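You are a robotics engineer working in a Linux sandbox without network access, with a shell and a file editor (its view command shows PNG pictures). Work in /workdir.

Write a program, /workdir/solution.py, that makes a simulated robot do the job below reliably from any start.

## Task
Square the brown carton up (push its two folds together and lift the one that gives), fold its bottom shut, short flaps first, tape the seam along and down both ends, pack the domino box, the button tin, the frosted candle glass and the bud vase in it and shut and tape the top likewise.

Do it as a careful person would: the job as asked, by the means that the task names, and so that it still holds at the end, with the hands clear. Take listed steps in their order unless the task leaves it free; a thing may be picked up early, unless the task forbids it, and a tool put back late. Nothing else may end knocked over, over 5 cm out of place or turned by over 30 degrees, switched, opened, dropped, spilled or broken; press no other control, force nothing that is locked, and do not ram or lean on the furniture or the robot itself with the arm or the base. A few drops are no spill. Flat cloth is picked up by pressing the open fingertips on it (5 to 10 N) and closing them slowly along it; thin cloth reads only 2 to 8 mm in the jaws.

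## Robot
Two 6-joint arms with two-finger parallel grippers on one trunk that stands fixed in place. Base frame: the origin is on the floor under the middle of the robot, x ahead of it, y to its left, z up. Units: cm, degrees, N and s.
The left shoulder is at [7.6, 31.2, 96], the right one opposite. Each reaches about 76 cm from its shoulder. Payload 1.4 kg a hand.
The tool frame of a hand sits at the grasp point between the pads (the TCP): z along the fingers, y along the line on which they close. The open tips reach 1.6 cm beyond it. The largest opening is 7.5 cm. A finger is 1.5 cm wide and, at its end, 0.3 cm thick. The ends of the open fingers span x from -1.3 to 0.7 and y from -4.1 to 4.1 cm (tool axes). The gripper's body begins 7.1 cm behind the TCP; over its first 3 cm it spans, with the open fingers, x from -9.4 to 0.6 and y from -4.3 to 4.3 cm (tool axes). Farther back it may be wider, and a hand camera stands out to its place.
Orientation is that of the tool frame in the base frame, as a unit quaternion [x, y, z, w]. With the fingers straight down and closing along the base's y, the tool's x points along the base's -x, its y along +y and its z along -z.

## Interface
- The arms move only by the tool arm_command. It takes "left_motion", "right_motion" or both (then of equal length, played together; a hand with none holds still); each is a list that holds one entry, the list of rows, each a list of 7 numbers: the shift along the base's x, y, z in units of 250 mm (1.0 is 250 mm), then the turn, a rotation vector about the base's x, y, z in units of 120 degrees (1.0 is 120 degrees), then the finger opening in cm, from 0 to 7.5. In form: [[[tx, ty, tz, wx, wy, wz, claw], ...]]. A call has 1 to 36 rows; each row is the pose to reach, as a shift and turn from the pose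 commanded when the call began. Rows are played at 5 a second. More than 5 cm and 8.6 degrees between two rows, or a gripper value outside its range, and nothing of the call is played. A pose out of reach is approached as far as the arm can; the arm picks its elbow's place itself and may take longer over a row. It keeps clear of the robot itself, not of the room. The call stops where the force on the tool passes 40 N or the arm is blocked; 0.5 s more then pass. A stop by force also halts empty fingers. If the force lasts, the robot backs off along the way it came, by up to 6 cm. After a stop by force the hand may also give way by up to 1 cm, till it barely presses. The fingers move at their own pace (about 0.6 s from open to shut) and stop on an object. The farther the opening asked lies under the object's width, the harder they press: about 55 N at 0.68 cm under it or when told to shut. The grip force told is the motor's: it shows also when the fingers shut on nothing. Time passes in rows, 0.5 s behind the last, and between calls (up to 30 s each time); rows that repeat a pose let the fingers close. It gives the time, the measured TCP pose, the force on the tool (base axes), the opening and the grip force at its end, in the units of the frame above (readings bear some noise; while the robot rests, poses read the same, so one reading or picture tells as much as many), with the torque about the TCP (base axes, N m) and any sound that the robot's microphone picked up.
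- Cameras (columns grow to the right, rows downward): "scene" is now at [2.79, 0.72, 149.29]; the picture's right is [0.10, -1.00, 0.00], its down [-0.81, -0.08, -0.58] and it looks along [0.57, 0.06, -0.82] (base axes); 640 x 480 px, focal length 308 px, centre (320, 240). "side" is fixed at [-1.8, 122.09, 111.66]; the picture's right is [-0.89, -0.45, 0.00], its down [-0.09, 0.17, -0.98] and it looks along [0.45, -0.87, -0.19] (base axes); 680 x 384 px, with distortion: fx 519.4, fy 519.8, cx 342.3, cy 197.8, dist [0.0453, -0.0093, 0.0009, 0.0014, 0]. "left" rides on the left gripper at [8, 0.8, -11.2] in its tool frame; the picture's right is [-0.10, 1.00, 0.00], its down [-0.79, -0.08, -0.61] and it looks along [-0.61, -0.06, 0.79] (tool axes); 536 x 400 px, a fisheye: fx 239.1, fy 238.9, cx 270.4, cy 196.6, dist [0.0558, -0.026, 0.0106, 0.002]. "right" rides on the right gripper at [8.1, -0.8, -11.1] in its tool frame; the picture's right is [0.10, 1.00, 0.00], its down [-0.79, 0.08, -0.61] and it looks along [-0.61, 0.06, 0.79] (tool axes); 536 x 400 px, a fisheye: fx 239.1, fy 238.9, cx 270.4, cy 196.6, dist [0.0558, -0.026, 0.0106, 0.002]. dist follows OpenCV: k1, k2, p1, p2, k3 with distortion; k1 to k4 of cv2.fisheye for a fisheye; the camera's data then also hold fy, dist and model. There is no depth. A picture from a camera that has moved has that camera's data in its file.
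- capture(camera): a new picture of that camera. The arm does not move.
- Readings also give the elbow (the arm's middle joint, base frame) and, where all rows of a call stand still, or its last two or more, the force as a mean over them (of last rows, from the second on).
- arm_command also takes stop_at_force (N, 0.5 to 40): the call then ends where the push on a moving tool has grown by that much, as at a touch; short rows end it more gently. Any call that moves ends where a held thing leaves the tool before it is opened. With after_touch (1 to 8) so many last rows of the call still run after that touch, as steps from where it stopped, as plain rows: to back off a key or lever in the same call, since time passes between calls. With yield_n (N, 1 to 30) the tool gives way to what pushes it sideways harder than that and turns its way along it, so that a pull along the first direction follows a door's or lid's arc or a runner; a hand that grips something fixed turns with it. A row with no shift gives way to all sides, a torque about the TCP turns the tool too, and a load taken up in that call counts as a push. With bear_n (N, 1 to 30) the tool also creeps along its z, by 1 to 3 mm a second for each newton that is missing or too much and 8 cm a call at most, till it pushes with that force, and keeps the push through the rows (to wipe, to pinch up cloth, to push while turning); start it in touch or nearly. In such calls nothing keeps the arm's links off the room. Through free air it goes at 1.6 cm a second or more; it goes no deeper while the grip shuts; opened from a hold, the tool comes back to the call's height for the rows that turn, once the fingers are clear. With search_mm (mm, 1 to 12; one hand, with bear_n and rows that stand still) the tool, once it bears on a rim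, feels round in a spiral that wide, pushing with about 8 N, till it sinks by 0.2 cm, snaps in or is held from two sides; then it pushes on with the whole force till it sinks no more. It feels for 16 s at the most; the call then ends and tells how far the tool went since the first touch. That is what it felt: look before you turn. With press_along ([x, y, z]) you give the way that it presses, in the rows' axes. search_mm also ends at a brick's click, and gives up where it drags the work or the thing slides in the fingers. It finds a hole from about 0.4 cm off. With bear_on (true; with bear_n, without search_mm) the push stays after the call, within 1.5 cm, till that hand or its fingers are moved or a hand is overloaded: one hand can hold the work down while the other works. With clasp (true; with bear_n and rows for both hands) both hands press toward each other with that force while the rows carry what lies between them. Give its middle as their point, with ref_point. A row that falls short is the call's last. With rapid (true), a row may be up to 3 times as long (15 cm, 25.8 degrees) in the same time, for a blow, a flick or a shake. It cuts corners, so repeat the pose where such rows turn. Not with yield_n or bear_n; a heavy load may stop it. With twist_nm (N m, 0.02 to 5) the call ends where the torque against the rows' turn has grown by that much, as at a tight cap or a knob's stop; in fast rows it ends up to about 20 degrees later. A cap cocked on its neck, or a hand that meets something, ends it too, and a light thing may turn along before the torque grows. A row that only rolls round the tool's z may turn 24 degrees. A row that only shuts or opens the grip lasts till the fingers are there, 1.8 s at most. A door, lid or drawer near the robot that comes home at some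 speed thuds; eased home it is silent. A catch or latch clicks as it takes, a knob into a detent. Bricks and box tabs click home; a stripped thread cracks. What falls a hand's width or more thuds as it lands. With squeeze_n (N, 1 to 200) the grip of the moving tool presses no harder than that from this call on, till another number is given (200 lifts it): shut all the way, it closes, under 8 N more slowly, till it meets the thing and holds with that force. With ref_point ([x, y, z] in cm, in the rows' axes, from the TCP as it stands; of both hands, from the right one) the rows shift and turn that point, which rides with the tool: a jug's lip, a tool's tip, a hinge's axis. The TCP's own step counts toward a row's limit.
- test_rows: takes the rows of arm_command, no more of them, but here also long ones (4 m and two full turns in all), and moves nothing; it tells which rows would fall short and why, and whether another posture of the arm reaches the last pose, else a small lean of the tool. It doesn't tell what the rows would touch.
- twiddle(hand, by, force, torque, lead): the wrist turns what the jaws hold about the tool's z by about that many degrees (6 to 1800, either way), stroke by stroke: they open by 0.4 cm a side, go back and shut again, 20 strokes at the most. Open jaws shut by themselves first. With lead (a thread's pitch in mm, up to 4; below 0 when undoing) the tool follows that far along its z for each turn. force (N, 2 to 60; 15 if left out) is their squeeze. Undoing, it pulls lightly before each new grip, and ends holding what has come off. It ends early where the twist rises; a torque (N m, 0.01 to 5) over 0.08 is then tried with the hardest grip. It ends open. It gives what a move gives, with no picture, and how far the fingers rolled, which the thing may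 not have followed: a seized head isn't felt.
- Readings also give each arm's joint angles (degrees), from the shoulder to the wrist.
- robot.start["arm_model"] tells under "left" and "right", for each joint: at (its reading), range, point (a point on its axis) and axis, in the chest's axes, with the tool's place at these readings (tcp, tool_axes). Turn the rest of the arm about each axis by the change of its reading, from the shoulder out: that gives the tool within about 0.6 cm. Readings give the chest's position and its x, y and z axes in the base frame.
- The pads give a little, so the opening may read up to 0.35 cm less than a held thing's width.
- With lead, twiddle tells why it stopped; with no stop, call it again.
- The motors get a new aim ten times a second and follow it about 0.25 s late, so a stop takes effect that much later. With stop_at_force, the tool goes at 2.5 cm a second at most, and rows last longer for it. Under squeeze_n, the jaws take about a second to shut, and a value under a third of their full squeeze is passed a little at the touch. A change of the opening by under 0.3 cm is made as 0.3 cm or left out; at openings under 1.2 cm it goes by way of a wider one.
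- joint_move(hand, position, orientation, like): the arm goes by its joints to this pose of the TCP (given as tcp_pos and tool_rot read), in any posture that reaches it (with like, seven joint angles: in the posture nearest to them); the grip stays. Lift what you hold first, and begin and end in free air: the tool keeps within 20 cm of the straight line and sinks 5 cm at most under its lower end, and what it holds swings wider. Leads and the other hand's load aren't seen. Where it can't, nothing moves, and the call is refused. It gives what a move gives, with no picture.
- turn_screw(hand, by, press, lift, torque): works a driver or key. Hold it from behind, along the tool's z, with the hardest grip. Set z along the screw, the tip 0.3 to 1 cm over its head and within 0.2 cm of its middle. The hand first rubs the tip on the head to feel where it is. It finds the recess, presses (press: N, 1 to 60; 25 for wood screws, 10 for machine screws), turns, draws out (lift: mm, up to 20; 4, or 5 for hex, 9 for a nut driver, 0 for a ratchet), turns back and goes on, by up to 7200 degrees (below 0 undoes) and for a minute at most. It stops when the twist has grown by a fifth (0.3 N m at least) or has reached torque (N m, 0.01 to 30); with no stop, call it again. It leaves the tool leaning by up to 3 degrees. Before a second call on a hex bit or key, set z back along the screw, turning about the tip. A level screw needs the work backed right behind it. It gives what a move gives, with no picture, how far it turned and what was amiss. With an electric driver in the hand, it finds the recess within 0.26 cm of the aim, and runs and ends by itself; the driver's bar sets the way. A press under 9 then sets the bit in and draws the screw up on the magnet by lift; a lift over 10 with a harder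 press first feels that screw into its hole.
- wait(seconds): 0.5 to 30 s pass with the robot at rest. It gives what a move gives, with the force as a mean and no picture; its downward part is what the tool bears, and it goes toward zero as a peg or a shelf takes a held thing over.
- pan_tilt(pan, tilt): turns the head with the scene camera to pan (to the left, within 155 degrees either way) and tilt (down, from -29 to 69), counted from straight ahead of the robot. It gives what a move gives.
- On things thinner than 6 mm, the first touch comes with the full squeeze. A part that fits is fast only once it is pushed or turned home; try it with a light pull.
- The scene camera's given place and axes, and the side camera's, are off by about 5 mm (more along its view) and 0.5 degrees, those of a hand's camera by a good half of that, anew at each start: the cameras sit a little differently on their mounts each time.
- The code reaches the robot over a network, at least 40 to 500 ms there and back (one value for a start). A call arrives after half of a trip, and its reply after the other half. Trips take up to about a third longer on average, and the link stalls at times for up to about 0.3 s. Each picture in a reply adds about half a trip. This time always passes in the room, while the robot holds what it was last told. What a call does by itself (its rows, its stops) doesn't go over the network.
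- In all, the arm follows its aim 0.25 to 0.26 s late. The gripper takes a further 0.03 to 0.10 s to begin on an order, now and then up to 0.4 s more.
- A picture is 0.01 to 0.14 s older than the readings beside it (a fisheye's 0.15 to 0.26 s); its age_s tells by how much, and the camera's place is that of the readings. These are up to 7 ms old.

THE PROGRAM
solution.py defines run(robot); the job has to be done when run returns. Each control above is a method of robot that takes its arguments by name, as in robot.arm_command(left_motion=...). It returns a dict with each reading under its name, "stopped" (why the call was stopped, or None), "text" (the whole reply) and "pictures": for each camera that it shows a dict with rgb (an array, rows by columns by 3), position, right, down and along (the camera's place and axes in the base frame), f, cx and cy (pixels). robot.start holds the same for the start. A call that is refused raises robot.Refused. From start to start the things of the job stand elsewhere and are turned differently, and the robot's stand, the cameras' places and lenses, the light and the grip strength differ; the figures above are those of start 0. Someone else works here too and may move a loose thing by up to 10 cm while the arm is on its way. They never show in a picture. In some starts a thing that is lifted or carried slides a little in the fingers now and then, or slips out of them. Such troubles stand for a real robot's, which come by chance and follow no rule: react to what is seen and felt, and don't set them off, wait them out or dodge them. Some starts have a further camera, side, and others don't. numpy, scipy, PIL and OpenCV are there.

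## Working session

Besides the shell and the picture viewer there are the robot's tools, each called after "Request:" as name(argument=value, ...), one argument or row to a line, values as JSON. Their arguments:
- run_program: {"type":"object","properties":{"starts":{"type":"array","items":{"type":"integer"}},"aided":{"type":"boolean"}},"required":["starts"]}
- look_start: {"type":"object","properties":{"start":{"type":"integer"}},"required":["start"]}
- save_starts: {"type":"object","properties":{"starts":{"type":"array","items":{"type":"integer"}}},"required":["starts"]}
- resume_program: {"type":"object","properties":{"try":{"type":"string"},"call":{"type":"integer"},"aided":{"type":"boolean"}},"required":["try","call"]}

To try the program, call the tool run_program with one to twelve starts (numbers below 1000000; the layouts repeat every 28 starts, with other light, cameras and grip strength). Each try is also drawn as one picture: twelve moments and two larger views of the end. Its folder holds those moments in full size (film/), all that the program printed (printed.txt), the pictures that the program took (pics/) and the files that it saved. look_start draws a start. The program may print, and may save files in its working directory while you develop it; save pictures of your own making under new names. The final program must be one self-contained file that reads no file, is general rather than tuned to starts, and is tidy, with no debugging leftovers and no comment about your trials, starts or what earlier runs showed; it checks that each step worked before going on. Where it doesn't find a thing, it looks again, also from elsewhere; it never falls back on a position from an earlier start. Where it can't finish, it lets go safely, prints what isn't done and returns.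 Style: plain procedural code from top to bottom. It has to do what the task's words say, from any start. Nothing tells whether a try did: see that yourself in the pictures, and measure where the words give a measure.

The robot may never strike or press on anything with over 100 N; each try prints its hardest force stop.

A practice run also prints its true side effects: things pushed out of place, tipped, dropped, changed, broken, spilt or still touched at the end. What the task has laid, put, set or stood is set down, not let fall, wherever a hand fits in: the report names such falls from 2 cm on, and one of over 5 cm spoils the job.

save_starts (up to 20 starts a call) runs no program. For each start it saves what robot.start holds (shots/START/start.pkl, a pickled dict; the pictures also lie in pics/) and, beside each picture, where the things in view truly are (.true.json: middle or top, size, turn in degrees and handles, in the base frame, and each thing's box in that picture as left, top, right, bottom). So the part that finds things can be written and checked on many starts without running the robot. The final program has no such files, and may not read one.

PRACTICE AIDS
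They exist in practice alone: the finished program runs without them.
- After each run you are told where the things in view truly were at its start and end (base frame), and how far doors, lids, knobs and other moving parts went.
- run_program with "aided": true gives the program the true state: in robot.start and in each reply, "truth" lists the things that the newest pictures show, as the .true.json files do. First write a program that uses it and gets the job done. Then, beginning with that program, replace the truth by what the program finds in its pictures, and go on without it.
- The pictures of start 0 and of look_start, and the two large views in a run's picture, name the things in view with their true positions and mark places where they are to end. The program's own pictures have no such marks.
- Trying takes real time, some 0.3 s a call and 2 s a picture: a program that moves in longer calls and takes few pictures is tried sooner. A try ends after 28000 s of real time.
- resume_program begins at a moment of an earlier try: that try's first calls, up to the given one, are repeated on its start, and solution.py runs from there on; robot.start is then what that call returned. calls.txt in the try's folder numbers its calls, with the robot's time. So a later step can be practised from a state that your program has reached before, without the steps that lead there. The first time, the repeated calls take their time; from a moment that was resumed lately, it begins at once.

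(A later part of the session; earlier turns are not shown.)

```bash
cd /workdir && cat src/30_world.py src/32_vision.py
```

```text
# ---------------------------------------------------------------- what stands on the table

SIZE = {
    'domino box': (11.0, 5.0, 3.4), 'button tin': (8.5, 5.2, 3.4), 'frosted candle glass': (5.4, 5.4, 6.4),
    'bud vase': (4.8, 4.8, 7.2), 'tape gun': (30.7, 12.5, 5.8), 'tall shaker': (7.6, 3.9, 9.5),
    'short shaker': (6.0, 3.9, 5.5), 'leaflet': (1.0, 42.0, 29.7),
}
WORLD = {}      # for each thing that has been found: its middle and its turn
EDGES = {}      # the table's near, right and left edge
PACKED = []     # the things that are in the carton
PLACES = {}     # where the carton is to be for each kind of work
CARTON = {}     # how the carton was last seen
GUESSES = []    # how it may have become since

# How the carton's axes (across, along, toward the end being worked on) lie in each of its stances.
LYING = np.column_stack([Z, Y, -X])
STANDING = np.eye(3)
ON_END = np.column_stack([-Y, Z, -X])
FLAT = 88.7     # the shear of the flat carton
TAPING = 79.0   # the carton's turn for taping, at which the gun's arm reaches both ends and passes the other arm


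def block_of(name, place=None):
    """The middle, axes and half sizes of a block round a thing, where it stands or at another place."""
    (middle, turn), size = place or WORLD[name], vec(*SIZE[name])
    axes = rot(Z, turn) @ rot(Y, 30 * (name == 'leaflet'))
    return vec(*middle[:2], TABLE) + axes[:, 2] * size[2] / 2, axes, size / 2


def blocks_of(name, place=None):
    """Blocks that fit a thing closely: the tape gun's handle is much slimmer than its head."""
    middle, axes, half = block_of(name, place)
    if name != 'tape gun':
        return [(middle, axes, half)]
    return [(middle + axes @ vec(-9, -1.75, 0), axes, vec(6.4, 1.3, 2)), (middle + axes @ vec(6.5, 0, 0), axes, vec(8.9, 6.3, 2.9))]


def side_wall():
    """The room's wall that runs along the table's right edge, as a block."""
    return vec(50, EDGES['right'] - 11.5, 100), np.eye(3), vec(80, 10, 100)


def is_round(name):
    return SIZE[name][0] == SIZE[name][1]


def inside_table(p):
    return np.min([p[0] - EDGES['near'], p[1] - EDGES['right'], EDGES['left'] - p[1]], axis=0)


# ---------------------------------------------------------------- seeing

# Redness and blueness against the table's green, the least and the most brightness, and the spread of the hue.
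COLOURS = {
    'card': (0.415, -0.12, -2.0, 1.2, 0.05), 'red': (1.1, 0.0, -1.5, 1.0, 0.15), 'blue': (-0.1, 0.55, -1.5, 0.8, 0.2),
    'orange': (0.65, -0.52, -1.2, 0.8, 0.13), 'grey': (0.19, 0.17, -0.45, 1.0, 0.04), 'beige': (0.21, 0.07, -0.2, 0.7, 0.04),
    'white': (0.24, 0.12, 0.55, 2.0, 0.08),
}
GREEN = {}      # the table's colour in each camera


def project(pic, points):
    """The pixels at which a picture shows these points."""
    x, y, z = np.moveaxis((points - pic['position']) @ pic['axes'], -1, 0)
    if pic.get('model') == 'fisheye':
        r = np.hypot(x, y) + 1e-9
        a = np.minimum(np.arctan2(r, z), 1.6)
        scale = a * np.polyval([*pic['dist'][3::-1], 1], a * a) / r
    else:
        scale = 1 / np.maximum(z, 1e-3)
    return np.stack([pic['cx'] + pic['f'] * x * scale, pic['cy'] + pic['f'] * y * scale], -1)


def righted(pic, flaws):
    """A picture with the place and axes that its camera truly has, given these flaws."""
    position, axes = pic['as read']
    if pic['camera'] in SIDE:
        (p, R), (q, Q) = (chain(pic['camera'], pic['joints'], known)[:2] for known in (FLAWLESS, flaws))
        position, axes = q + Q @ R.T @ (position - p), Q @ R.T @ axes
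    return dict(pic, position=position + axes @ flaws[9:12], axes=axes @ turned(flaws[12:]))


def read_picture(camera, pic):
    """Adds to a picture each pixel's redness, blueness and brightness against the table's."""
    logs = np.log(cv2.GaussianBlur(pic['rgb'].astype(np.float32), (0, 0), 0.7) + 4)
    red, green, blue = np.moveaxis(logs, -1, 0)
    table = (red - green < -0.08) & (np.abs(blue - green + 0.15) < 0.2) & (green > 3.5)
    if table.sum() > 4000 or camera not in GREEN:
        GREEN[camera] = np.median(logs[table], axis=0) if table.any() else np.log(vec(76, 92, 79))
    red, green, blue = np.moveaxis(logs - GREEN[camera].astype(np.float32), -1, 0)
    pic = dict(pic, tints=np.dstack([red - green, blue - green, (red + green + blue) / 3, np.ones_like(red)]),
               cx=pic['cx'] - 0.5, cy=pic['cy'] - 0.5, camera=camera, joints=joints(camera) if camera in SIDE else None)
    pic['as read'] = vec(*pic['position']), np.column_stack([pic['right'], pic['down'], pic['along']])
    return righted(pic, FLAWS[camera])


def picture(camera):
    return read_picture(camera, call('capture', camera=camera)['pictures'][camera])


def likeness(tints, colour):
    """For each pixel: 1 where it has the colour, -1 where it shows the table, 0 where it shows something else."""
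    u, v, dim, bright, spread = COLOURS[colour]
    redness, blueness, light, free = np.moveaxis(tints, -1, 0)
    part = (redness * u + blueness * v) / (u * u + v * v)
    astray = np.hypot(redness - np.clip(part, -0.3, 1.35) * u, blueness - np.clip(part, -0.3, 1.35) * v)
    fits = np.clip(2 - astray / np.maximum(spread * part, 0.06), 0, 1) * np.where(part < 0.5, light < 0.4, (light > dim) & (light < bright))
    return np.clip(4 * part - 2, -1, 1) * fits * free


def sample(image, pixels):
    return cv2.remap(image.astype(np.float32), pixels.astype(np.float32), None, cv2.INTER_LINEAR)


def from_above(pic, image, level, step=1.0):
    """The image laid on a level over the table, with the place of each of its cells."""
    places = np.stack([*np.mgrid[14:100:step, -78:64:step], np.full(np.mgrid[14:100:step, -78:64:step][0].shape, level)], -1)
    return sample(image, project(pic, places)), places


def zoomed(pic, points, margin, size):
    """The part of a picture that shows these points and a margin around them, enlarged to a given size."""
    pixels = project(pic, np.vstack([points + margin * way for way in (X, -X, Y, -Y)]))
    low, high = np.maximum(pixels.min(0), -50), np.minimum(pixels.max(0), 700)
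    scale = size / max((high - low).max(), 10)
    shape = np.maximum((high - low) * scale, 4).astype(int)
    tints = cv2.warpAffine(pic['tints'], np.column_stack([np.eye(2), -low]) * scale, tuple(shape.tolist()))
    return dict(pic, tints=tints, f=pic['f'] * scale, cx=(pic['cx'] - low[0]) * scale, cy=(pic['cy'] - low[1]) * scale)


def paint(pic, parts):
    """An image that holds in each pixel the number of the last of these convex parts that covers it."""
    labels = np.zeros(pic['tints'].shape[:2], np.uint8)
    for number, points in enumerate(parts, 1):
        hull = cv2.convexHull(np.clip(project(pic, points) * 16, -1e6, 1e6).astype(np.int32))
        cv2.fillConvexPoly(labels, hull, number, shift=4)
    return labels


def climb(worth, start, steps, rounds=4):
    """Changes numbers by ever smaller steps for as long as their worth grows."""
    best, value = np.array(start, float), worth(start)
    for level in range(rounds):
        for _ in range(8):
            before = value
            for change in np.diag(steps)[np.nonzero(steps)] / 2 ** level:
                for trial in (best + change, best - change):
                    new = worth(trial)
                    if new > value:
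                        best, value = trial, new
                        break
            if value == before:
                break
    return best, value


def brick(size, middle):
    return np.array(list(itertools.product((-0.5, 0.5), repeat=3))) * size + middle


def rounded(*rings, middle=(0, 0)):
    """Points on level rings (radius, height)."""
    return np.array([(middle[0] + r * cos(a), middle[1] + r * sin(a), z) for r, z in rings for a in range(0, 360, 20)])


def shape_of(name):
    """The coloured convex parts of a thing, as it stands on the table."""
    length, width, height = SIZE[name]
    if name == 'tape gun':
        return [('red', brick((12.6, 2.0, 3.6), (-9.0, -1.75, 2.9))), ('orange', rounded((5.3, 0.6), (5.3, 5.4), middle=(3.5, 0.8))),
                ('red', rounded((3.4, 5.6), middle=(3.5, 0.8)))]
    if name == 'bud vase':
        return [('orange', rounded((1.7, 0), (2.4, 1.5), (2.4, 3.0), (1.3, 5.0))), ('orange', rounded((1.2, 5.0), (1.4, 7.1)))]
    if name == 'frosted candle glass':
        return [('grey', rounded((2.2, 0.6), (2.75, 6.6)))]
    if name == 'leaflet':
        return [('white', brick((0, width, height), (0, 0, height / 2)) @ rot(Y, 30).T)]
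    if 'shaker' in name:
        return [('beige', np.vstack([rounded((1.6, 0.3), (2.2, height - 0.4), middle=(end * (length / 2 - 1.7), 0)) for end in (1, -1)]))]
    return [('red' if name == 'domino box' else 'blue', brick(SIZE[name], (0, 0, height / 2)))]


def placed(shape, x, y, turn):
    return [points @ rot(Z, turn).T + vec(x, y, TABLE) for _, points in shape]


def parts_of(name):
    return placed(shape_of(name), *WORLD[name][0][:2], WORLD[name][1]) if name in WORLD else []


def spill(like, inside):
    """How much of a colour shows just outside an outline."""
    rim = ndimage.binary_dilation(inside, iterations=8) & ~ndimage.binary_dilation(inside, iterations=3)
    return np.maximum(like, 0)[rim].sum() / max(rim.sum(), 1)


def fit_thing(pic, name, place, reach=4.0):
    """Fits a thing's outline near a place. Gives how well it shows there (1 at best), and its place."""
    shape = shape_of(name)
    start = vec(*place[0][:2], place[1])
    view = zoomed(pic, np.vstack(placed(shape, *start)), reach, 150)
    maps = [likeness(view['tints'], colour) for colour, _ in shape]

    def worth(numbers):
        labels = paint(view, placed(shape, *numbers))
        return sum(like[labels == number].sum() for number, like in enumerate(maps, 1))
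    steps = vec(1.6, 1.6, 0 if is_round(name) else 12)
    best, value = climb(worth, start, steps, 5)
    inside = paint(view, placed(shape, *best)) > 0
    area = max(view['tints'][inside, 3].sum(), 0.6 * inside.sum(), 200)
    return value / area - spill(np.max(maps, axis=0), inside), (best[:2], best[2])


def find_thing(pic, name):
    """Tries the likeliest spots on the table for a thing. Gives how well it shows at the best one, and its place."""
    colour, points = shape_of(name)[name == 'tape gun']
    middle = points.mean(0)
    like, places = from_above(pic, likeness(pic['tints'], colour), TABLE + middle[2])
    blur = min(SIZE[name][1] / 3, 8)
    blobs = ndimage.gaussian_filter(np.maximum(like, 0), blur) - ndimage.gaussian_filter(np.maximum(like, 0), 2 * blur)
    peaks = (blobs == ndimage.maximum_filter(blobs, 5)) & (inside_table(np.moveaxis(places, -1, 0)) > -1)
    turns = [0] if is_round(name) or name == 'leaflet' else range(0, 360 if name == 'tape gun' else 180, 45)
    found = [fit_thing(pic, name, WORLD[name])] if name in WORLD else []
    if not found or found[0][0] < 0.65:
        for spot in places[peaks][np.argsort(-blobs[peaks])[:3]]:
            found += [fit_thing(pic, name, (spot - rot(Z, turn) @ middle, turn), reach=6) for turn in turns]
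    return max(found, key=lambda one: one[0], default=(0, None))


def claim(pic, parts):
    """Marks the pixels of something that has been found, so that they count for nothing else."""
    pic['tints'][ndimage.binary_dilation(paint(pic, parts) > 0), 3] = 0


def find_edges(pic):
    green, places = from_above(pic, np.hypot(pic['tints'][..., 0], pic['tints'][..., 1]) < 0.1, TABLE, 0.5)
    top = places[ndimage.binary_opening(green > 0.5, iterations=2)]
    if len(top) < 4000:
        raise Trouble('the table is not to be seen')
    EDGES.update(near=np.percentile(top[:, 0], 0.3), right=np.percentile(top[:, 1], 0.2), left=np.percentile(top[:, 1], 99.8))


def carton_panels(numbers):
    """The corners of the carton's walls and flaps, and its middle, for x, y, turn, shear and four flap angles."""
    x, y, turn, shear, *flaps = numbers
    across, along = 7.67 * vec(cos(shear), sin(shear), 0), 11.17 * Y
    panels = []
    for middle, half, height, angle in zip((across, -across, along, -along), (along, along, across, across), (5.1, 5.1, 4.7, 4.7), flaps):
        out = unit(np.cross(half, Z))
        out *= np.sign(out @ middle)
        middle, narrow = middle + 0.17 * out, half - 0.2 * unit(half)
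        low, high = middle - height * Z, middle + height * Z
        rim = high + 7.5 * (cos(angle) * Z - sin(angle) * out)
        foot = low - 7.5 * (out if CARTON['shut'] else Z)
        panels += [(low - half, low + half, high + half, high - half), (high - narrow, high + narrow, rim + narrow, rim - narrow),
                   (low - narrow, low + narrow, foot + narrow, foot - narrow)]
    panels = np.array(panels) @ (rot(Z, turn) @ CARTON['stance']).T
    mid = vec(x, y, TABLE - panels[..., 2].min())
    return panels + mid, mid


def carton_numbers():
    return vec(*CARTON['mid'][:2], CARTON['turn'], CARTON['shear'], *CARTON['flaps'])


def fit_carton(pic, start):
    """Fits the carton's outline and the edges between its panels.

    Gives how much of the picture that explains, how well it shows (1 at best), and its numbers."""
    view = zoomed(pic, carton_panels(start)[0].reshape(-1, 3), 6, 260)
    card, tape = likeness(view['tints'], 'card'), likeness(view['tints'], 'orange')
    like = np.where(tape > 0, np.maximum(tape, card), card)
    behind = paint(view, parts_of('leaflet')) > 0
    like[behind] -= np.maximum(likeness(view['tints'], 'white'), 0)[behind] + 0.2 * (like[behind] <= 0)
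    weight, light = np.maximum(card, 0), np.clip(view['tints'][..., 2], -0.3, 0.7)
    layers = [(like - 6 * weight * light ** 2).ravel(), weight.ravel(), (weight * light).ravel()]

    def labels(numbers):
        panels = carton_panels(numbers)[0]
        middles = panels.mean(1)
        return paint(view, panels[np.argsort(middles[:, 2] - np.linalg.norm(middles - pic['position'], axis=1))])

    def worth(numbers):
        each = labels(numbers).ravel()
        gain, area, total = (np.bincount(each, layer, 13)[1:] for layer in layers)
        unlikely = 5 * np.abs((numbers - start)[3:]).sum() + 50 * np.maximum(numbers[4:] - 98, 0).sum()
        return gain.sum() + 6 * (total ** 2 / (area + 1e-3)).sum() - unlikely
    locked = abs(CARTON['shear']) > 80 or CARTON['shut'] or max(CARTON['flaps'][2:]) > 70
    best = climb(worth, start, vec(2, 2, 6, 0, 0, 0, 0, 0), 2)[0]
    best, value = climb(worth, best, vec(1, 1, 3, 0 if locked else 6, *[12 * CARTON['stance'][2, 2]] * 4), 5)
    inside = labels(best) > 0
    shows = like[inside].sum() / max(np.abs(like[inside]).sum(), 0.7 * inside.sum(), 200) - 2 * spill(like * ~behind, inside)
    return value * (pic['f'] / view['f']) ** 2, shows, best


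def keep_carton(numbers):
    panels, mid = carton_panels(numbers)
    CARTON.update(mid=mid, turn=numbers[2], shear=numbers[3], flaps=list(numbers[4:]))
    corners = (panels.reshape(-1, 3) - mid) @ rot(Z, numbers[2])
    WORLD['carton'] = (mid + rot(Z, numbers[2]) @ (corners.max(0) + corners.min(0)) / 2, numbers[2])
    SIZE['carton'] = tuple(np.ptp(corners, axis=0))
    return mid, rot(Z, numbers[2])


def expect(**changes):
    """Notes what the next step is to make of the carton."""
    GUESSES.append(dict(GUESSES[-1] if GUESSES else CARTON, **changes))


def see_carton():
    """Looks whether the carton is as it was or as expected, if need be farther around. Gives its middle and its axes."""
    pic, guesses, fits = picture('scene'), GUESSES + [dict(CARTON)], []
    for off in sorted(itertools.product((0, -7, 7), (0, -7, 7), (0, -25, 25)), key=np.count_nonzero):
        for guess in guesses:
            CARTON.update(guess)
            fits.append((*fit_carton(pic, carton_numbers() + vec(*off, 0, 0, 0, 0, 0)), guess))
        _, shows, numbers, guess = max(fits, key=lambda fit: fit[0])
        if shows > 0.85:
            break
    if shows < 0.65:
        CARTON.update(guesses[-1])
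        raise Trouble('the carton is not to be made out')
    CARTON.update(guess)
    GUESSES.clear()
    return keep_carton(numbers)


def find_flat(pic):
    """Finds the flat carton. Its bottom flaps are those that leave the short wall on the left in the upper layer."""
    like, places = from_above(pic, likeness(pic['tints'], 'card'), TABLE + 0.7, 0.5)
    patches = ndimage.label(ndimage.binary_opening(like > 0.3, iterations=3) & (inside_table(np.moveaxis(places, -1, 0)) > -2)
                            & (places[..., 0] < EDGES['near'] + 60))[0]
    if not patches.any():
        return False
    middle, size, turn = cv2.minAreaRect(places[patches == np.bincount(patches.ravel())[1:].argmax() + 1][:, :2].astype(np.float32))
    CARTON.update(stance=LYING, shut=False, shear=-FLAT, flaps=[0, 0, 0, 0])
    _, shows, best = fit_carton(pic, vec(*middle, wrap(turn + 90 * (size[0] > size[1]), 180), -FLAT, 0, 0, 0, 0))
    mid, A = keep_carton(best)
    spots = mid + 0.3 * Z + np.arange(-11, 11.1, 0.5)[:, None, None] * A[:, 0] + np.arange(-6, 6.01, 0.1)[:, None] * A[:, 1]
    light = sample(pic['tints'][..., 2], project(pic, spots)).mean(0)
    groove = (light[:-14] + light[14:]) / 2 - light[7:-7]
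    if groove[:40].max() > groove[-40:].max():
        keep_carton(best + vec(0, 0, wrap(best[2] + 180) - best[2], 0, 0, 0, 0, 0))
    print('flat', shows, groove[:40].max() * 100, groove[-40:].max() * 100)
    if shows < 0.7:
        CARTON.clear()
    return bool(CARTON)


def look(camera='scene', only=SIZE):
    """Finds all that stands on the table, or only some of it. Gives the names of the things that show well."""
    pic, shown = picture(camera), set()
    if not PLACES and camera == 'scene':
        find_edges(pic)
    for name in ('leaflet', 'carton', 'tape gun', 'tall shaker', 'short shaker', 'bud vase', 'button tin', 'domino box',
                 'frosted candle glass'):
        if name == 'carton':
            if CARTON or find_flat(pic):
                claim(pic, carton_panels(carton_numbers())[0])
                shown.add(name)
        elif name not in only:
            claim(pic, parts_of(name))
        elif name not in PACKED:
            shows, place = find_thing(pic, name)
            if shows > (0.33 if name in ('leaflet', 'domino box') else 0.45):
                WORLD[name] = (place[0], 0 if is_round(name) else place[1])
                claim(pic, parts_of(name))
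                shown.add(name)
    return shown


def look_for(*names):
    """Looks till these things show well: also with the hands drawn back and the head turned, and with the hands' cameras."""
    missing = set(names) - look()
    for pan in (15, -15):
        if missing:
            move(**{hand: (vec(23, 42 * SIDE[hand], 108), leaning(X, 10), 7.5) for hand in SIDE})
            call('pan_tilt', pan=pan, tilt=55)
            missing -= look()
            call('pan_tilt', pan=0, tilt=55)
    for hand in SIDE:
        if missing and EDGES:
            move(**{hand: swing(hand, (vec(52, 15 * SIDE[hand] - 3, 104), leaning(X, 22), 7.5))})
            call('wait', seconds=0.5)
            missing -= look(hand, missing)
            rest(hand)
    if missing:
        raise Trouble('not found: ' + ', '.join(missing))
```

```bash
cd /workdir && cat src/33_calib.py src/35_hands.py src/50_things.py
```

```text
# ---------------------------------------------------------------- learning how far the readings are off

# How large the flaws of an arm and of the scene camera usually are.
ARM_FLAWS = vec(0.6, 0.8, 0.8, 3.5, 1.5, 2.5, 1.5, 0.6, 0.6, 0.25, 0.25, 0.25, 0.25, 0.25, 0.25)
SCENE_FLAWS = vec(0, 0, 0, 0, 0, 0, 0, 0, 0, 0.4, 0.4, 0.2, 0.4, 0.4, 0.3)
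# The postures from which a hand looks at the flat carton: ahead, aside, up, where it leans to, how far, and its roll.
VIEWS = ((38, 32, 102, 15, 80, -60), (46, 16, 94, 60, 80, -45), (46, 16, 92, 45, 70, -45), (32, 18, 96, -45, 60, -60),
         (42, 6, 90, -45, 0, 0), (36, 38, 90, 30, 0, 30), (46, 6, 90, 180, 0, 45), (32, 16, 94, 90, 70, 60))


def flat_outline(pic, place, reach):
    """Finds the flat carton's outline in a picture, within reach pixels of where it is expected.

    Gives points in the carton's axes, the pixel at which each one shows, and the way out from the card there."""
    out = np.repeat([X, -X, Y, -Y], 20, axis=0)
    points = (out + np.cross(Z, out) * np.tile(np.linspace(-0.94, 0.94, 20), 4)[:, None]) * vec(12.68, 18.5, 0)
    mid, A = vec(*place[:2], TABLE), rot(Z, place[2])
    averted = (((pic['position'] - mid) @ A - points) * out).sum(1) < 0
    points[:, 2] = averted * (1.2 - 0.03 * np.maximum(points[:, 1] - 3.5, 0))
    at, beside = (project(pic, mid + spots @ A.T) for spots in (points, points + 0.2 * np.cross(Z, out)))
    normal = (beside - at)[:, ::-1] * vec(-1, 1) / np.maximum(np.linalg.norm(beside - at, axis=1), 1e-6)[:, None]
    steps = np.arange(-reach - 6, reach + 6, 0.25)
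    card = sample(likeness(pic['tints'], 'card'), at[:, None] + steps[:, None] * normal[:, None])
    edge = -ndimage.gaussian_filter1d(np.minimum(2 * card + 1, 1), 6, order=1)
    edge *= (ndimage.maximum_filter1d(card, 41, origin=20) > 0.6) & (np.abs(steps) < reach)
    found = edge.max(1) > 0.09
    pixels = at + (steps[edge.argmax(1)] - 0.4)[:, None] * normal
    return points[found], pixels[found], normal[found]


def fit_flaws(pics):
    """Finds the flaws with which all these pictures show the flat carton in one place. Gives the pixels left over."""
    usual = np.concatenate([ARM_FLAWS, ARM_FLAWS, SCENE_FLAWS, vec(2, 2, 2)])

    def spread(numbers):
        *flaws, off = np.split(numbers * usual, (15, 30, 45))
        return dict(zip(FLAWS, flaws)), carton_numbers()[:3] + off

    def misses(numbers):
        flaws, (x, y, turn) = spread(numbers)
        each = [((project(righted(pic, flaws[pic['camera']]), vec(x, y, TABLE) + points @ rot(Z, turn).T) - pixels) * normal).sum(1)
                for pic, (points, pixels, normal) in zip(pics, outlines)]
        return np.concatenate(each)

    def costs(numbers):
        miss = misses(numbers)
        return np.concatenate([0.4 * miss / (1 + (4 * miss / reach) ** 2) ** 0.35, numbers])
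    numbers = np.zeros(len(usual))
    for reach in (45, 20, 8, 4):
        flaws, place = spread(numbers)
        outlines = [flat_outline(righted(pic, flaws[pic['camera']]), place, reach) for pic in pics]
        numbers = optimize.least_squares(costs, numbers, max_nfev=8).x
    return spread(numbers)[0], np.abs(misses(numbers))


def calibrate():
    """Looks at the flat carton from many postures, to learn how far off the arms' readings and the cameras are."""
    see_carton()
    pics = [picture('scene')]
    for hand, s in SIDE.items():
        for x, y, z, toward, lean, roll in VIEWS:
            R = leaning(rot(Z, -s * toward) @ X, lean) @ rot(Z, -s * roll)
            move(**{hand: swing(hand, (vec(x, s * y - 2, z), R, 7.5))})
            call('wait', seconds=0.5)
            pics.append(picture(hand))
        rest(hand)
    flaws, misses = fit_flaws(pics)
    print('calibrate', len(misses), np.percentile(misses, (50, 90)), *[flaws[name] for name in flaws])
    if len(misses) < 400 or np.median(misses) > 1.3:
        raise Trouble('the pictures of the flat carton do not agree')
    FLAWS.update(flaws)
    return True


# ---------------------------------------------------------------- taking things and setting them down

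# How each thing is gripped for packing: the height, the lean, and for each hand that can do it how far beyond the
# thing's middle it grips and where in the carton (across, along) it then has room to go down.
THINGS = {
    'domino box': dict(height=2.4, lean=24, hands=dict(left=(1.8, 3.9, -4.2), right=(3.9, 3.9, 3.0))),
    'button tin': dict(height=2.4, lean=20, hands=dict(left=(2.0, -3.8, -3.7), right=(3.0, -3.8, 2.6))),
    'bud vase': dict(height=6.5, lean=48, hands=dict(right=(0.4, 2.7, 9.3))),
    'frosted candle glass': dict(height=4.6, lean=45, hands=dict(right=(0.0, -2.7, 7.8))),
}
# The width that the fingers read, their squeeze, the weight, and how far ahead of the thing's middle that bears.
HANDLING = {
    'domino box': (4.85, 30, 1.8, 0), 'button tin': (5.05, 30, 1.0, 0), 'bud vase': (2.55, 30, 1.0, 0),
    'frosted candle glass': (5.25, 30, 1.0, 0), 'tape gun': (2.1, 200, 5.5, 3),
}
CARRY = 101.0
TRIED = {}      # where each thing lay when a hand last went for it
MISSED = []     # the things that the fingers have shut beside since they last held one


def hover(hand, p, R, width):
    """A pose at carrying height over p, drawn in toward the shoulder as far as the arm's reach asks."""
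    p = vec(*p[:2], max(CARRY, p[2]))
    inward = unit(vec(6, 30 * SIDE[hand], p[2]) - p)
    for _ in range(20):
        if joints_for(hand, p, R)[0][2] > 40:
            break
        p = p + inward
    return p, reachable(hand, p, R), width


def rise(hand, width):
    """Lifts the hand straight up, and on to carrying height."""
    p, R, _ = AIM[hand]
    move(**{hand: (p + 3 * Z, R, width)}, speed=8)
    move(**{hand: [(p + 9 * Z, reachable(hand, p + 9 * Z, R), width), hover(hand, p + 9 * Z, R, width)]}, speed=15)


def seen_aside(hand, name):
    """How far the hand's camera sees a thing off its place, square to the line of sight; None if it is not there."""
    pic = picture(hand)
    claim(pic, parts_of('leaflet'))
    shows, (middle, turn) = fit_thing(pic, name, WORLD[name], reach=5)
    off = vec(*(middle - WORLD[name][0][:2]), 0)
    sight = unit(vec(*middle, TABLE + SIZE[name][2] / 2) - pic['position'])
    aside = unit(pose(hand)[1][:, 1] * vec(1, 1, 0))
    aside = aside * (off @ aside) if name == 'tape gun' else off - sight * (off @ sight)
    print('hand sees', name, shows * 10, off, turn - WORLD[name][1], aside)
    there = shows > 0.12 and np.linalg.norm(aside) < 2.8 and np.linalg.norm(off) < 5.5 and abs(turn - WORLD[name][1]) < 16
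    return aside if there else None


def take(hand, name, p, R):
    """Takes hold of a thing, steering by the hand's camera, and deeper after a miss.

    The camera has to see the thing there, unless it has lain there since the last try."""
    (middle, turn), (width, squeeze, weight, ahead) = WORLD[name], HANDLING[name]
    before, TRIED[name] = TRIED.get(name, vec(0, 0)), middle[:2]
    over, off = vec(*p[:2], TABLE + SIZE[name][2] + 3), 0 * Z
    move(**{hand: swing(hand, hover(hand, p, R, 7.5)) + [(over + 2 * Z, R, 7.5), (over, R, 7.5)]})
    for spot in (over - 0.5 * Z, p + 0.5 * min(MISSED.count(name), 2) * R[:, 2]):
        aside = seen_aside(hand, name)
        if aside is None and np.linalg.norm(before - middle[:2]) > 1:
            raise Trouble(f'the {name} is not where it was')
        off = off if aside is None else aside * vec(0.75, 0.75, 1.0)
        move(**{hand: (spot + off, R, 7.5)}, speed=6)
    grip(hand, 0, squeeze)
    print('width', name, opening(hand) * 10); tell(name)
    if abs(opening(hand) - width) > 0.7:
        MISSED.append(name)
        raise Trouble(f'the {name} was missed')
    MISSED.clear()
    TAKEN[hand] = AIM[hand][:2]
    LOAD[hand] = (weight, R.T @ (vec(*middle[:2], p[2]) + ahead * rot(Z, turn) @ X - p))


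def let_go(hand, width):
    """Takes the push off a thing that has been set down, and opens the fingers."""
    p, R, _ = AIM[hand]
    LOAD[hand] = EMPTY
    move(**{hand: (vec(*p[:2], max(p[2], pose(hand)[0][2] - 0.3)), R, 0)})
    grip(hand, width)


def lower(hand, p, R):
    """Lowers the thing in the hand the last bit, lets go when the table bears it, and rises."""
    move(**{hand: (p + 4 * Z, R, 0)}, speed=10, turn=30)
    move(**{hand: (vec(*p[:2], min(p[2], TAKEN[hand][0][2]) - 0.3), R, 0)}, speed=4)
    let_go(hand, 7.5)
    rise(hand, 7.5)


def set_down(hand, p, R):
    move(**{hand: swing(hand, hover(hand, p, R, 0)) + [(p + 9 * Z, reachable(hand, p + 9 * Z, R), 0)]}, speed=15, turn=35)
    lower(hand, p, R)


def withdraw():
    """After a mishap: backs both hands off, puts back what one of them still carries, and takes them out to the sides."""
    ways = {}
    for hand in SIDE:
        LOAD[hand] = LOAD[hand] if opening(hand) > 1.2 else EMPTY
        (p, R), empty = pose(hand), LOAD[hand] is EMPTY
        width, back = min(opening(hand) + 2.2, 7.5) * empty, p + 2 * Z - 2.5 * R[:, 2]
        top = hover(hand, vec(*back[:2], 104 if empty else min(p[2] + 14, 116)), R, width)
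        ways[hand] = [(p, R, AIM[hand][2])] + [(p, R, width)] * 4 + [(back, R, width), (vec(*back[:2], (back[2] + top[0][2]) / 2), R, width), top]
    move(**ways, speed=10)
    for hand in SIDE:
        if LOAD[hand] is not EMPTY:
            set_down(hand, *TAKEN[hand])
    rest('left', 'right')


# ---------------------------------------------------------------- the things to pack

def footprint(name):
    """Balls that cover a thing's foot."""
    (middle, axes, half) = block_of(name)
    return np.array([(*(middle + f * (half[0] - half[1] + 0.6) * axes[:, 0])[:2], TABLE, half[1]) for f in (-1, 0, 1)])


def grasp_pose(name, place, hold):
    """The hand's pose for a hold (way round, lean, way beyond the middle, skew, slant) of a thing at a place."""
    (middle, turn), (way, lean, beyond, skew, slant) = place, hold
    along = rot(Z, turn + way) @ X
    p = vec(*middle[:2], TABLE + THINGS[name]['height'] + abs(slant) / 35) + beyond * along
    return p, rot(along, slant) @ leaning(rot(Z, skew) @ along, lean)


def around(name, later=False):
    """The blocks that stand around a thing: now, or later when its turn to be packed has come."""
    gone = ['carton', 'tape gun'] + list(THINGS)[:list(THINGS).index(name)] if later else []
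    come = [(vec(*PLACES['packing'], TABLE), np.eye(3), vec(9, 12.5, 18)), block_of('tape gun', PLACES['gun ready'])] if later else []
    return [block for other in WORLD if other not in gone + [name] for block in blocks_of(other)] + come + [side_wall()]


def ease(hand, p, R, blocks, width=7.5):
    """How much room, in cm, a pose leaves to the joints' ends and to everything around."""
    joints = min(room(hand, p, R), room(hand, p + 5 * Z, R) + 4) / 4
    if joints < 0.5:
        return joints - 5
    fist = hand_balls(hand, p, R, width)
    balls = np.vstack([fist, arm_balls(hand, p, R)])
    gaps = [gap_to_block(balls, *block) for block in blocks]
    return min(2.5, joints, *gaps, (balls[:, 2] - balls[:, 3]).min() - TABLE + 1, gap_to_trunk(fist))


def best_holds(hand, name, place, holds, blocks):
    """The holds that will do, each behind its worth and its hand, the best first."""
    rated = [(ease(hand, *grasp_pose(name, place, hold), blocks), hold) for hold in holds]
    return sorted(((gap - abs(hold[1] - 35) / 100 - abs(hold[2]) / 20 - abs(hold[3]) / 15 - abs(hold[4]) / 8, hand, hold)
                   for gap, hold in rated if gap > 1), reverse=True)


def packing_holds(name, later=False):
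    thing, found = THINGS[name], []
    for hand, (beyond, _, _) in thing['hands'].items():
        turns = itertools.product(range(-90, 91, 10), [0]) if is_round(name) else itertools.product((0, 180), (0, -12, 12))
        found += best_holds(hand, name, WORLD[name], [(way, thing['lean'], beyond, skew, 0) for way, skew in turns], around(name, later))
    return sorted(found, reverse=True)


def any_holds(hand, name, place, blocks):
    end = SIZE[name][0] / 2 - 2
    if is_round(name):
        holds = itertools.product(range(-90, 91, 15), (20, 35, 45, 52, 60), [0], [0], [0])
    else:
        holds = itertools.product((0, 180), (0, 15, 30, 42, 52), (0, -end, end), (0, -12, 12, -22, 22), (0, -14, 14))
    return best_holds(hand, name, place, holds, blocks)


def free_spots(name, zones):
    """Spots on the table that are clear of the zones and of all else, with their distance from the nearest."""
    blocks = zones + around(name) + [block_of('tape gun')]
    spots = []
    for x, y in itertools.product(np.arange(28, 70, 3.0), np.arange(-56, 57, 3.0)):
        ball = vec(x, y, TABLE + 0.5, SIZE[name][0] / 2)[None]
        gap = min(*(gap_to_block(ball, *block) for block in blocks), inside_table(ball[0]) - ball[0, 3] - 2)
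        if gap > 2 and min(np.hypot(x - 6, y - 30), np.hypot(x - 6, y + 30)) < 63:
            spots.append((min(gap, 6), vec(x, y)))
    return spots


def plan_shift(name, zones, handy_only):
    """A hand, a hold and a new place for a thing; if may be, one where it can be taken for packing."""
    thing, plans = THINGS[name], []
    spots, now, later = free_spots(name, zones), around(name), around(name, True)
    for hand in SIDE:
        holds, packer = any_holds(hand, name, WORLD[name], now), hand if hand in thing['hands'] else OTHER[hand]
        for (worth, _, hold), (gap, spot) in itertools.product(holds[:1] + holds[1:9:3], spots):
            outward = bearing(spot - vec(6, 30 * SIDE[packer]))
            for swivel in (0, -25, 25):
                place = (spot, outward + swivel - hold[0])
                there = ease(hand, *grasp_pose(name, place, (*hold[:3], 0, 0)), now)
                if there > 1.2:
                    handy = ease(packer, *grasp_pose(name, place, (hold[0], thing['lean'], thing['hands'][packer][0], 0, 0)), later)
                    far = np.linalg.norm(spot - WORLD[name][0][:2])
                    use = min(handy, 2) if handy > 1.5 else -np.linalg.norm(spot - vec(6, 30 * SIDE[packer])) / 3
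                    if handy > 1.5 or not handy_only:
                        plans.append((worth + there + use + gap / 3 - far / 40 - abs(swivel) / 100, hand, hold, place))
    return max(plans, key=lambda plan: plan[0])[1:] if plans else None


def shift(name, zones, handy_only=False):
    """Puts a thing where it is out of the zones and handy. Tells whether there was a way to take hold of it."""
    plan = plan_shift(name, zones, handy_only)
    print('plan', name, plan)
    if plan:
        hand, hold, place = plan
        take(hand, name, *grasp_pose(name, WORLD[name], hold))
        rise(hand, 0)
        set_down(hand, *grasp_pose(name, place, (*hold[:3], 0, 0)))
        WORLD[name] = (place[0], 0 if is_round(name) else place[1])
        rest(hand)
    return bool(plan)


def plan_draw(name):
    """A hand, its axes and a way along which a flat thing can be drawn to where it can be gripped."""
    (middle, turn), blocks, plans = WORLD[name], around(name), []
    top = vec(*middle[:2], TABLE + SIZE[name][2])
    for heading in range(75, 286, 15):
        for far in range(2, 25, 2):
            way = far * rot(Z, heading) @ X
            if min(gap_to_block(footprint(name) + vec(*way, 0), *block) for block in blocks) < 0.9:
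                break
            holds = [any_holds(hand, name, (top + way, turn), blocks)[:1] for hand in SIDE] if far % 4 == 0 else []
            plans += [(worth - far / 8, way) for found in holds for worth, *_ in found]
    for _, way in sorted(plans, key=lambda plan: -plan[0]):
        poses = []
        for hand, lean, roll in itertools.product(SIDE, (35, 45, 55), (-90, 0, 90)):
            R = leaning(unit(top - vec(6, 30 * SIDE[hand], top[2])), lean) @ rot(Z, roll)
            poses.append((min(ease(hand, top + f * way - 1.5 * R[:, 2], R, blocks, 0) for f in (0, 0.5, 1)) - lean / 200, hand, R))
        gap, hand, R = max(poses, key=lambda one: one[0])
        if gap > 1:
            return hand, R, way
    return None


def draw_nearer(name):
    """Presses on a flat thing that cannot be gripped where it lies, and slides it over the table."""
    plan = None if is_round(name) else plan_draw(name)
    print('draw', name, plan)
    if plan:
        hand, R, way = plan
        top = vec(*WORLD[name][0][:2], TABLE + SIZE[name][2])

        def on(f, up, down=0.0):
            return tips_at(hand, top + f * way + up * Z, R, 0, down * (0.4 * unit(way) * (f > 0) - Z))
        move(**{hand: swing(hand, hover(hand, *on(0, 0))) + [on(0, 7), on(0, 2)]})
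        move(**{hand: on(0, 0, 4)}, speed=3)
        move(**{hand: [on(0.1, 0, 4), on(1, 0, 4)]}, speed=5)
        move(**{hand: on(1, 1)}, speed=8)
        rise(hand, 0)
        rest(hand)
        WORLD[name] = (top + way, WORLD[name][1])
    return bool(plan)


def free_up(name, zones):
    """For a thing that no hand can grip: moves off its nearest neighbour, or else slides it to a better place."""
    middle = WORLD[name][0][:2]
    if any(any_holds(hand, name, WORLD[name], around(name)) for hand in SIDE):
        return False
    near = (vec(*middle, TABLE) - 3 * X, np.eye(3), vec(14, 14, 5))
    apart = sorted((np.linalg.norm(WORLD[other][0][:2] - middle), other) for other in THINGS if other in WORLD and other != name)
    return any(shift(other, zones + [near]) for far, other in apart if far < 13) or draw_nearer(name)


def put_in(hand, name, mid, A):
    """Sets the thing in the hand down in the carton, close to the wall; where it lands on something, closer still.

    The hand goes in and out through the middle of the opening."""
    thing = THINGS[name]
    _, across, along = thing['hands'][hand]
    closer = 1.2 * A @ unit(vec(across, along * is_round(name), 0))
    ahead, width = -SIDE[hand] * A[:, 1], opening(hand) + 0.9
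    slant = rot(A[:, 1], -np.sign(across) * 12)
    R = slant @ leaning(ahead, thing['lean'])
    p = vec(*mid[:2], TABLE + 1.15 + thing['height']) + A @ vec(across, along, 0)
    entry = vec(*mid[:2], p[2]) + (2.2 + thing['lean'] / 12) * ahead + 0.35 * across * A[:, 0]
    top = vec(*entry[:2], TABLE + 19.5 + thing['height'])
    move(**{hand: swing(hand, (top + 2 * Z, R, 0)) + [(top, R, 0)]}, speed=15)
    angles(); tell(name)
    move(**{hand: [(entry + 12 * Z, R, 0), (entry + 6 * Z, R, 0), (p + 4 * Z, R, 0)]}, speed=8)
    for _ in range(3):
        angles(); tell(name)
        move(**{hand: (p - 0.7 * Z, R, 0)}, speed=4)
        angles(); tell(name)
        if pose(hand)[0][2] < p[2] + 1.7:
            break
        move(**{hand: [(p + 4.7 * Z, R, 0), (p + 4.7 * Z + closer, R, 0)]}, speed=6)
        p = p + closer
    else:
        move(**{hand: [(entry + 7 * Z, R, 0), (top, R, 0)]}, speed=8)
        raise Trouble(f'the {name} does not go down to the bottom of the carton')
    del WORLD[name]
    PACKED.append(name)
    let_go(hand, width)
    move(**{hand: [(p + 3.5 * slant[:, 2], R, width), (entry + 7 * Z, R, width), (top, R, width)]}, speed=8)
    angles(); tell(name)
```

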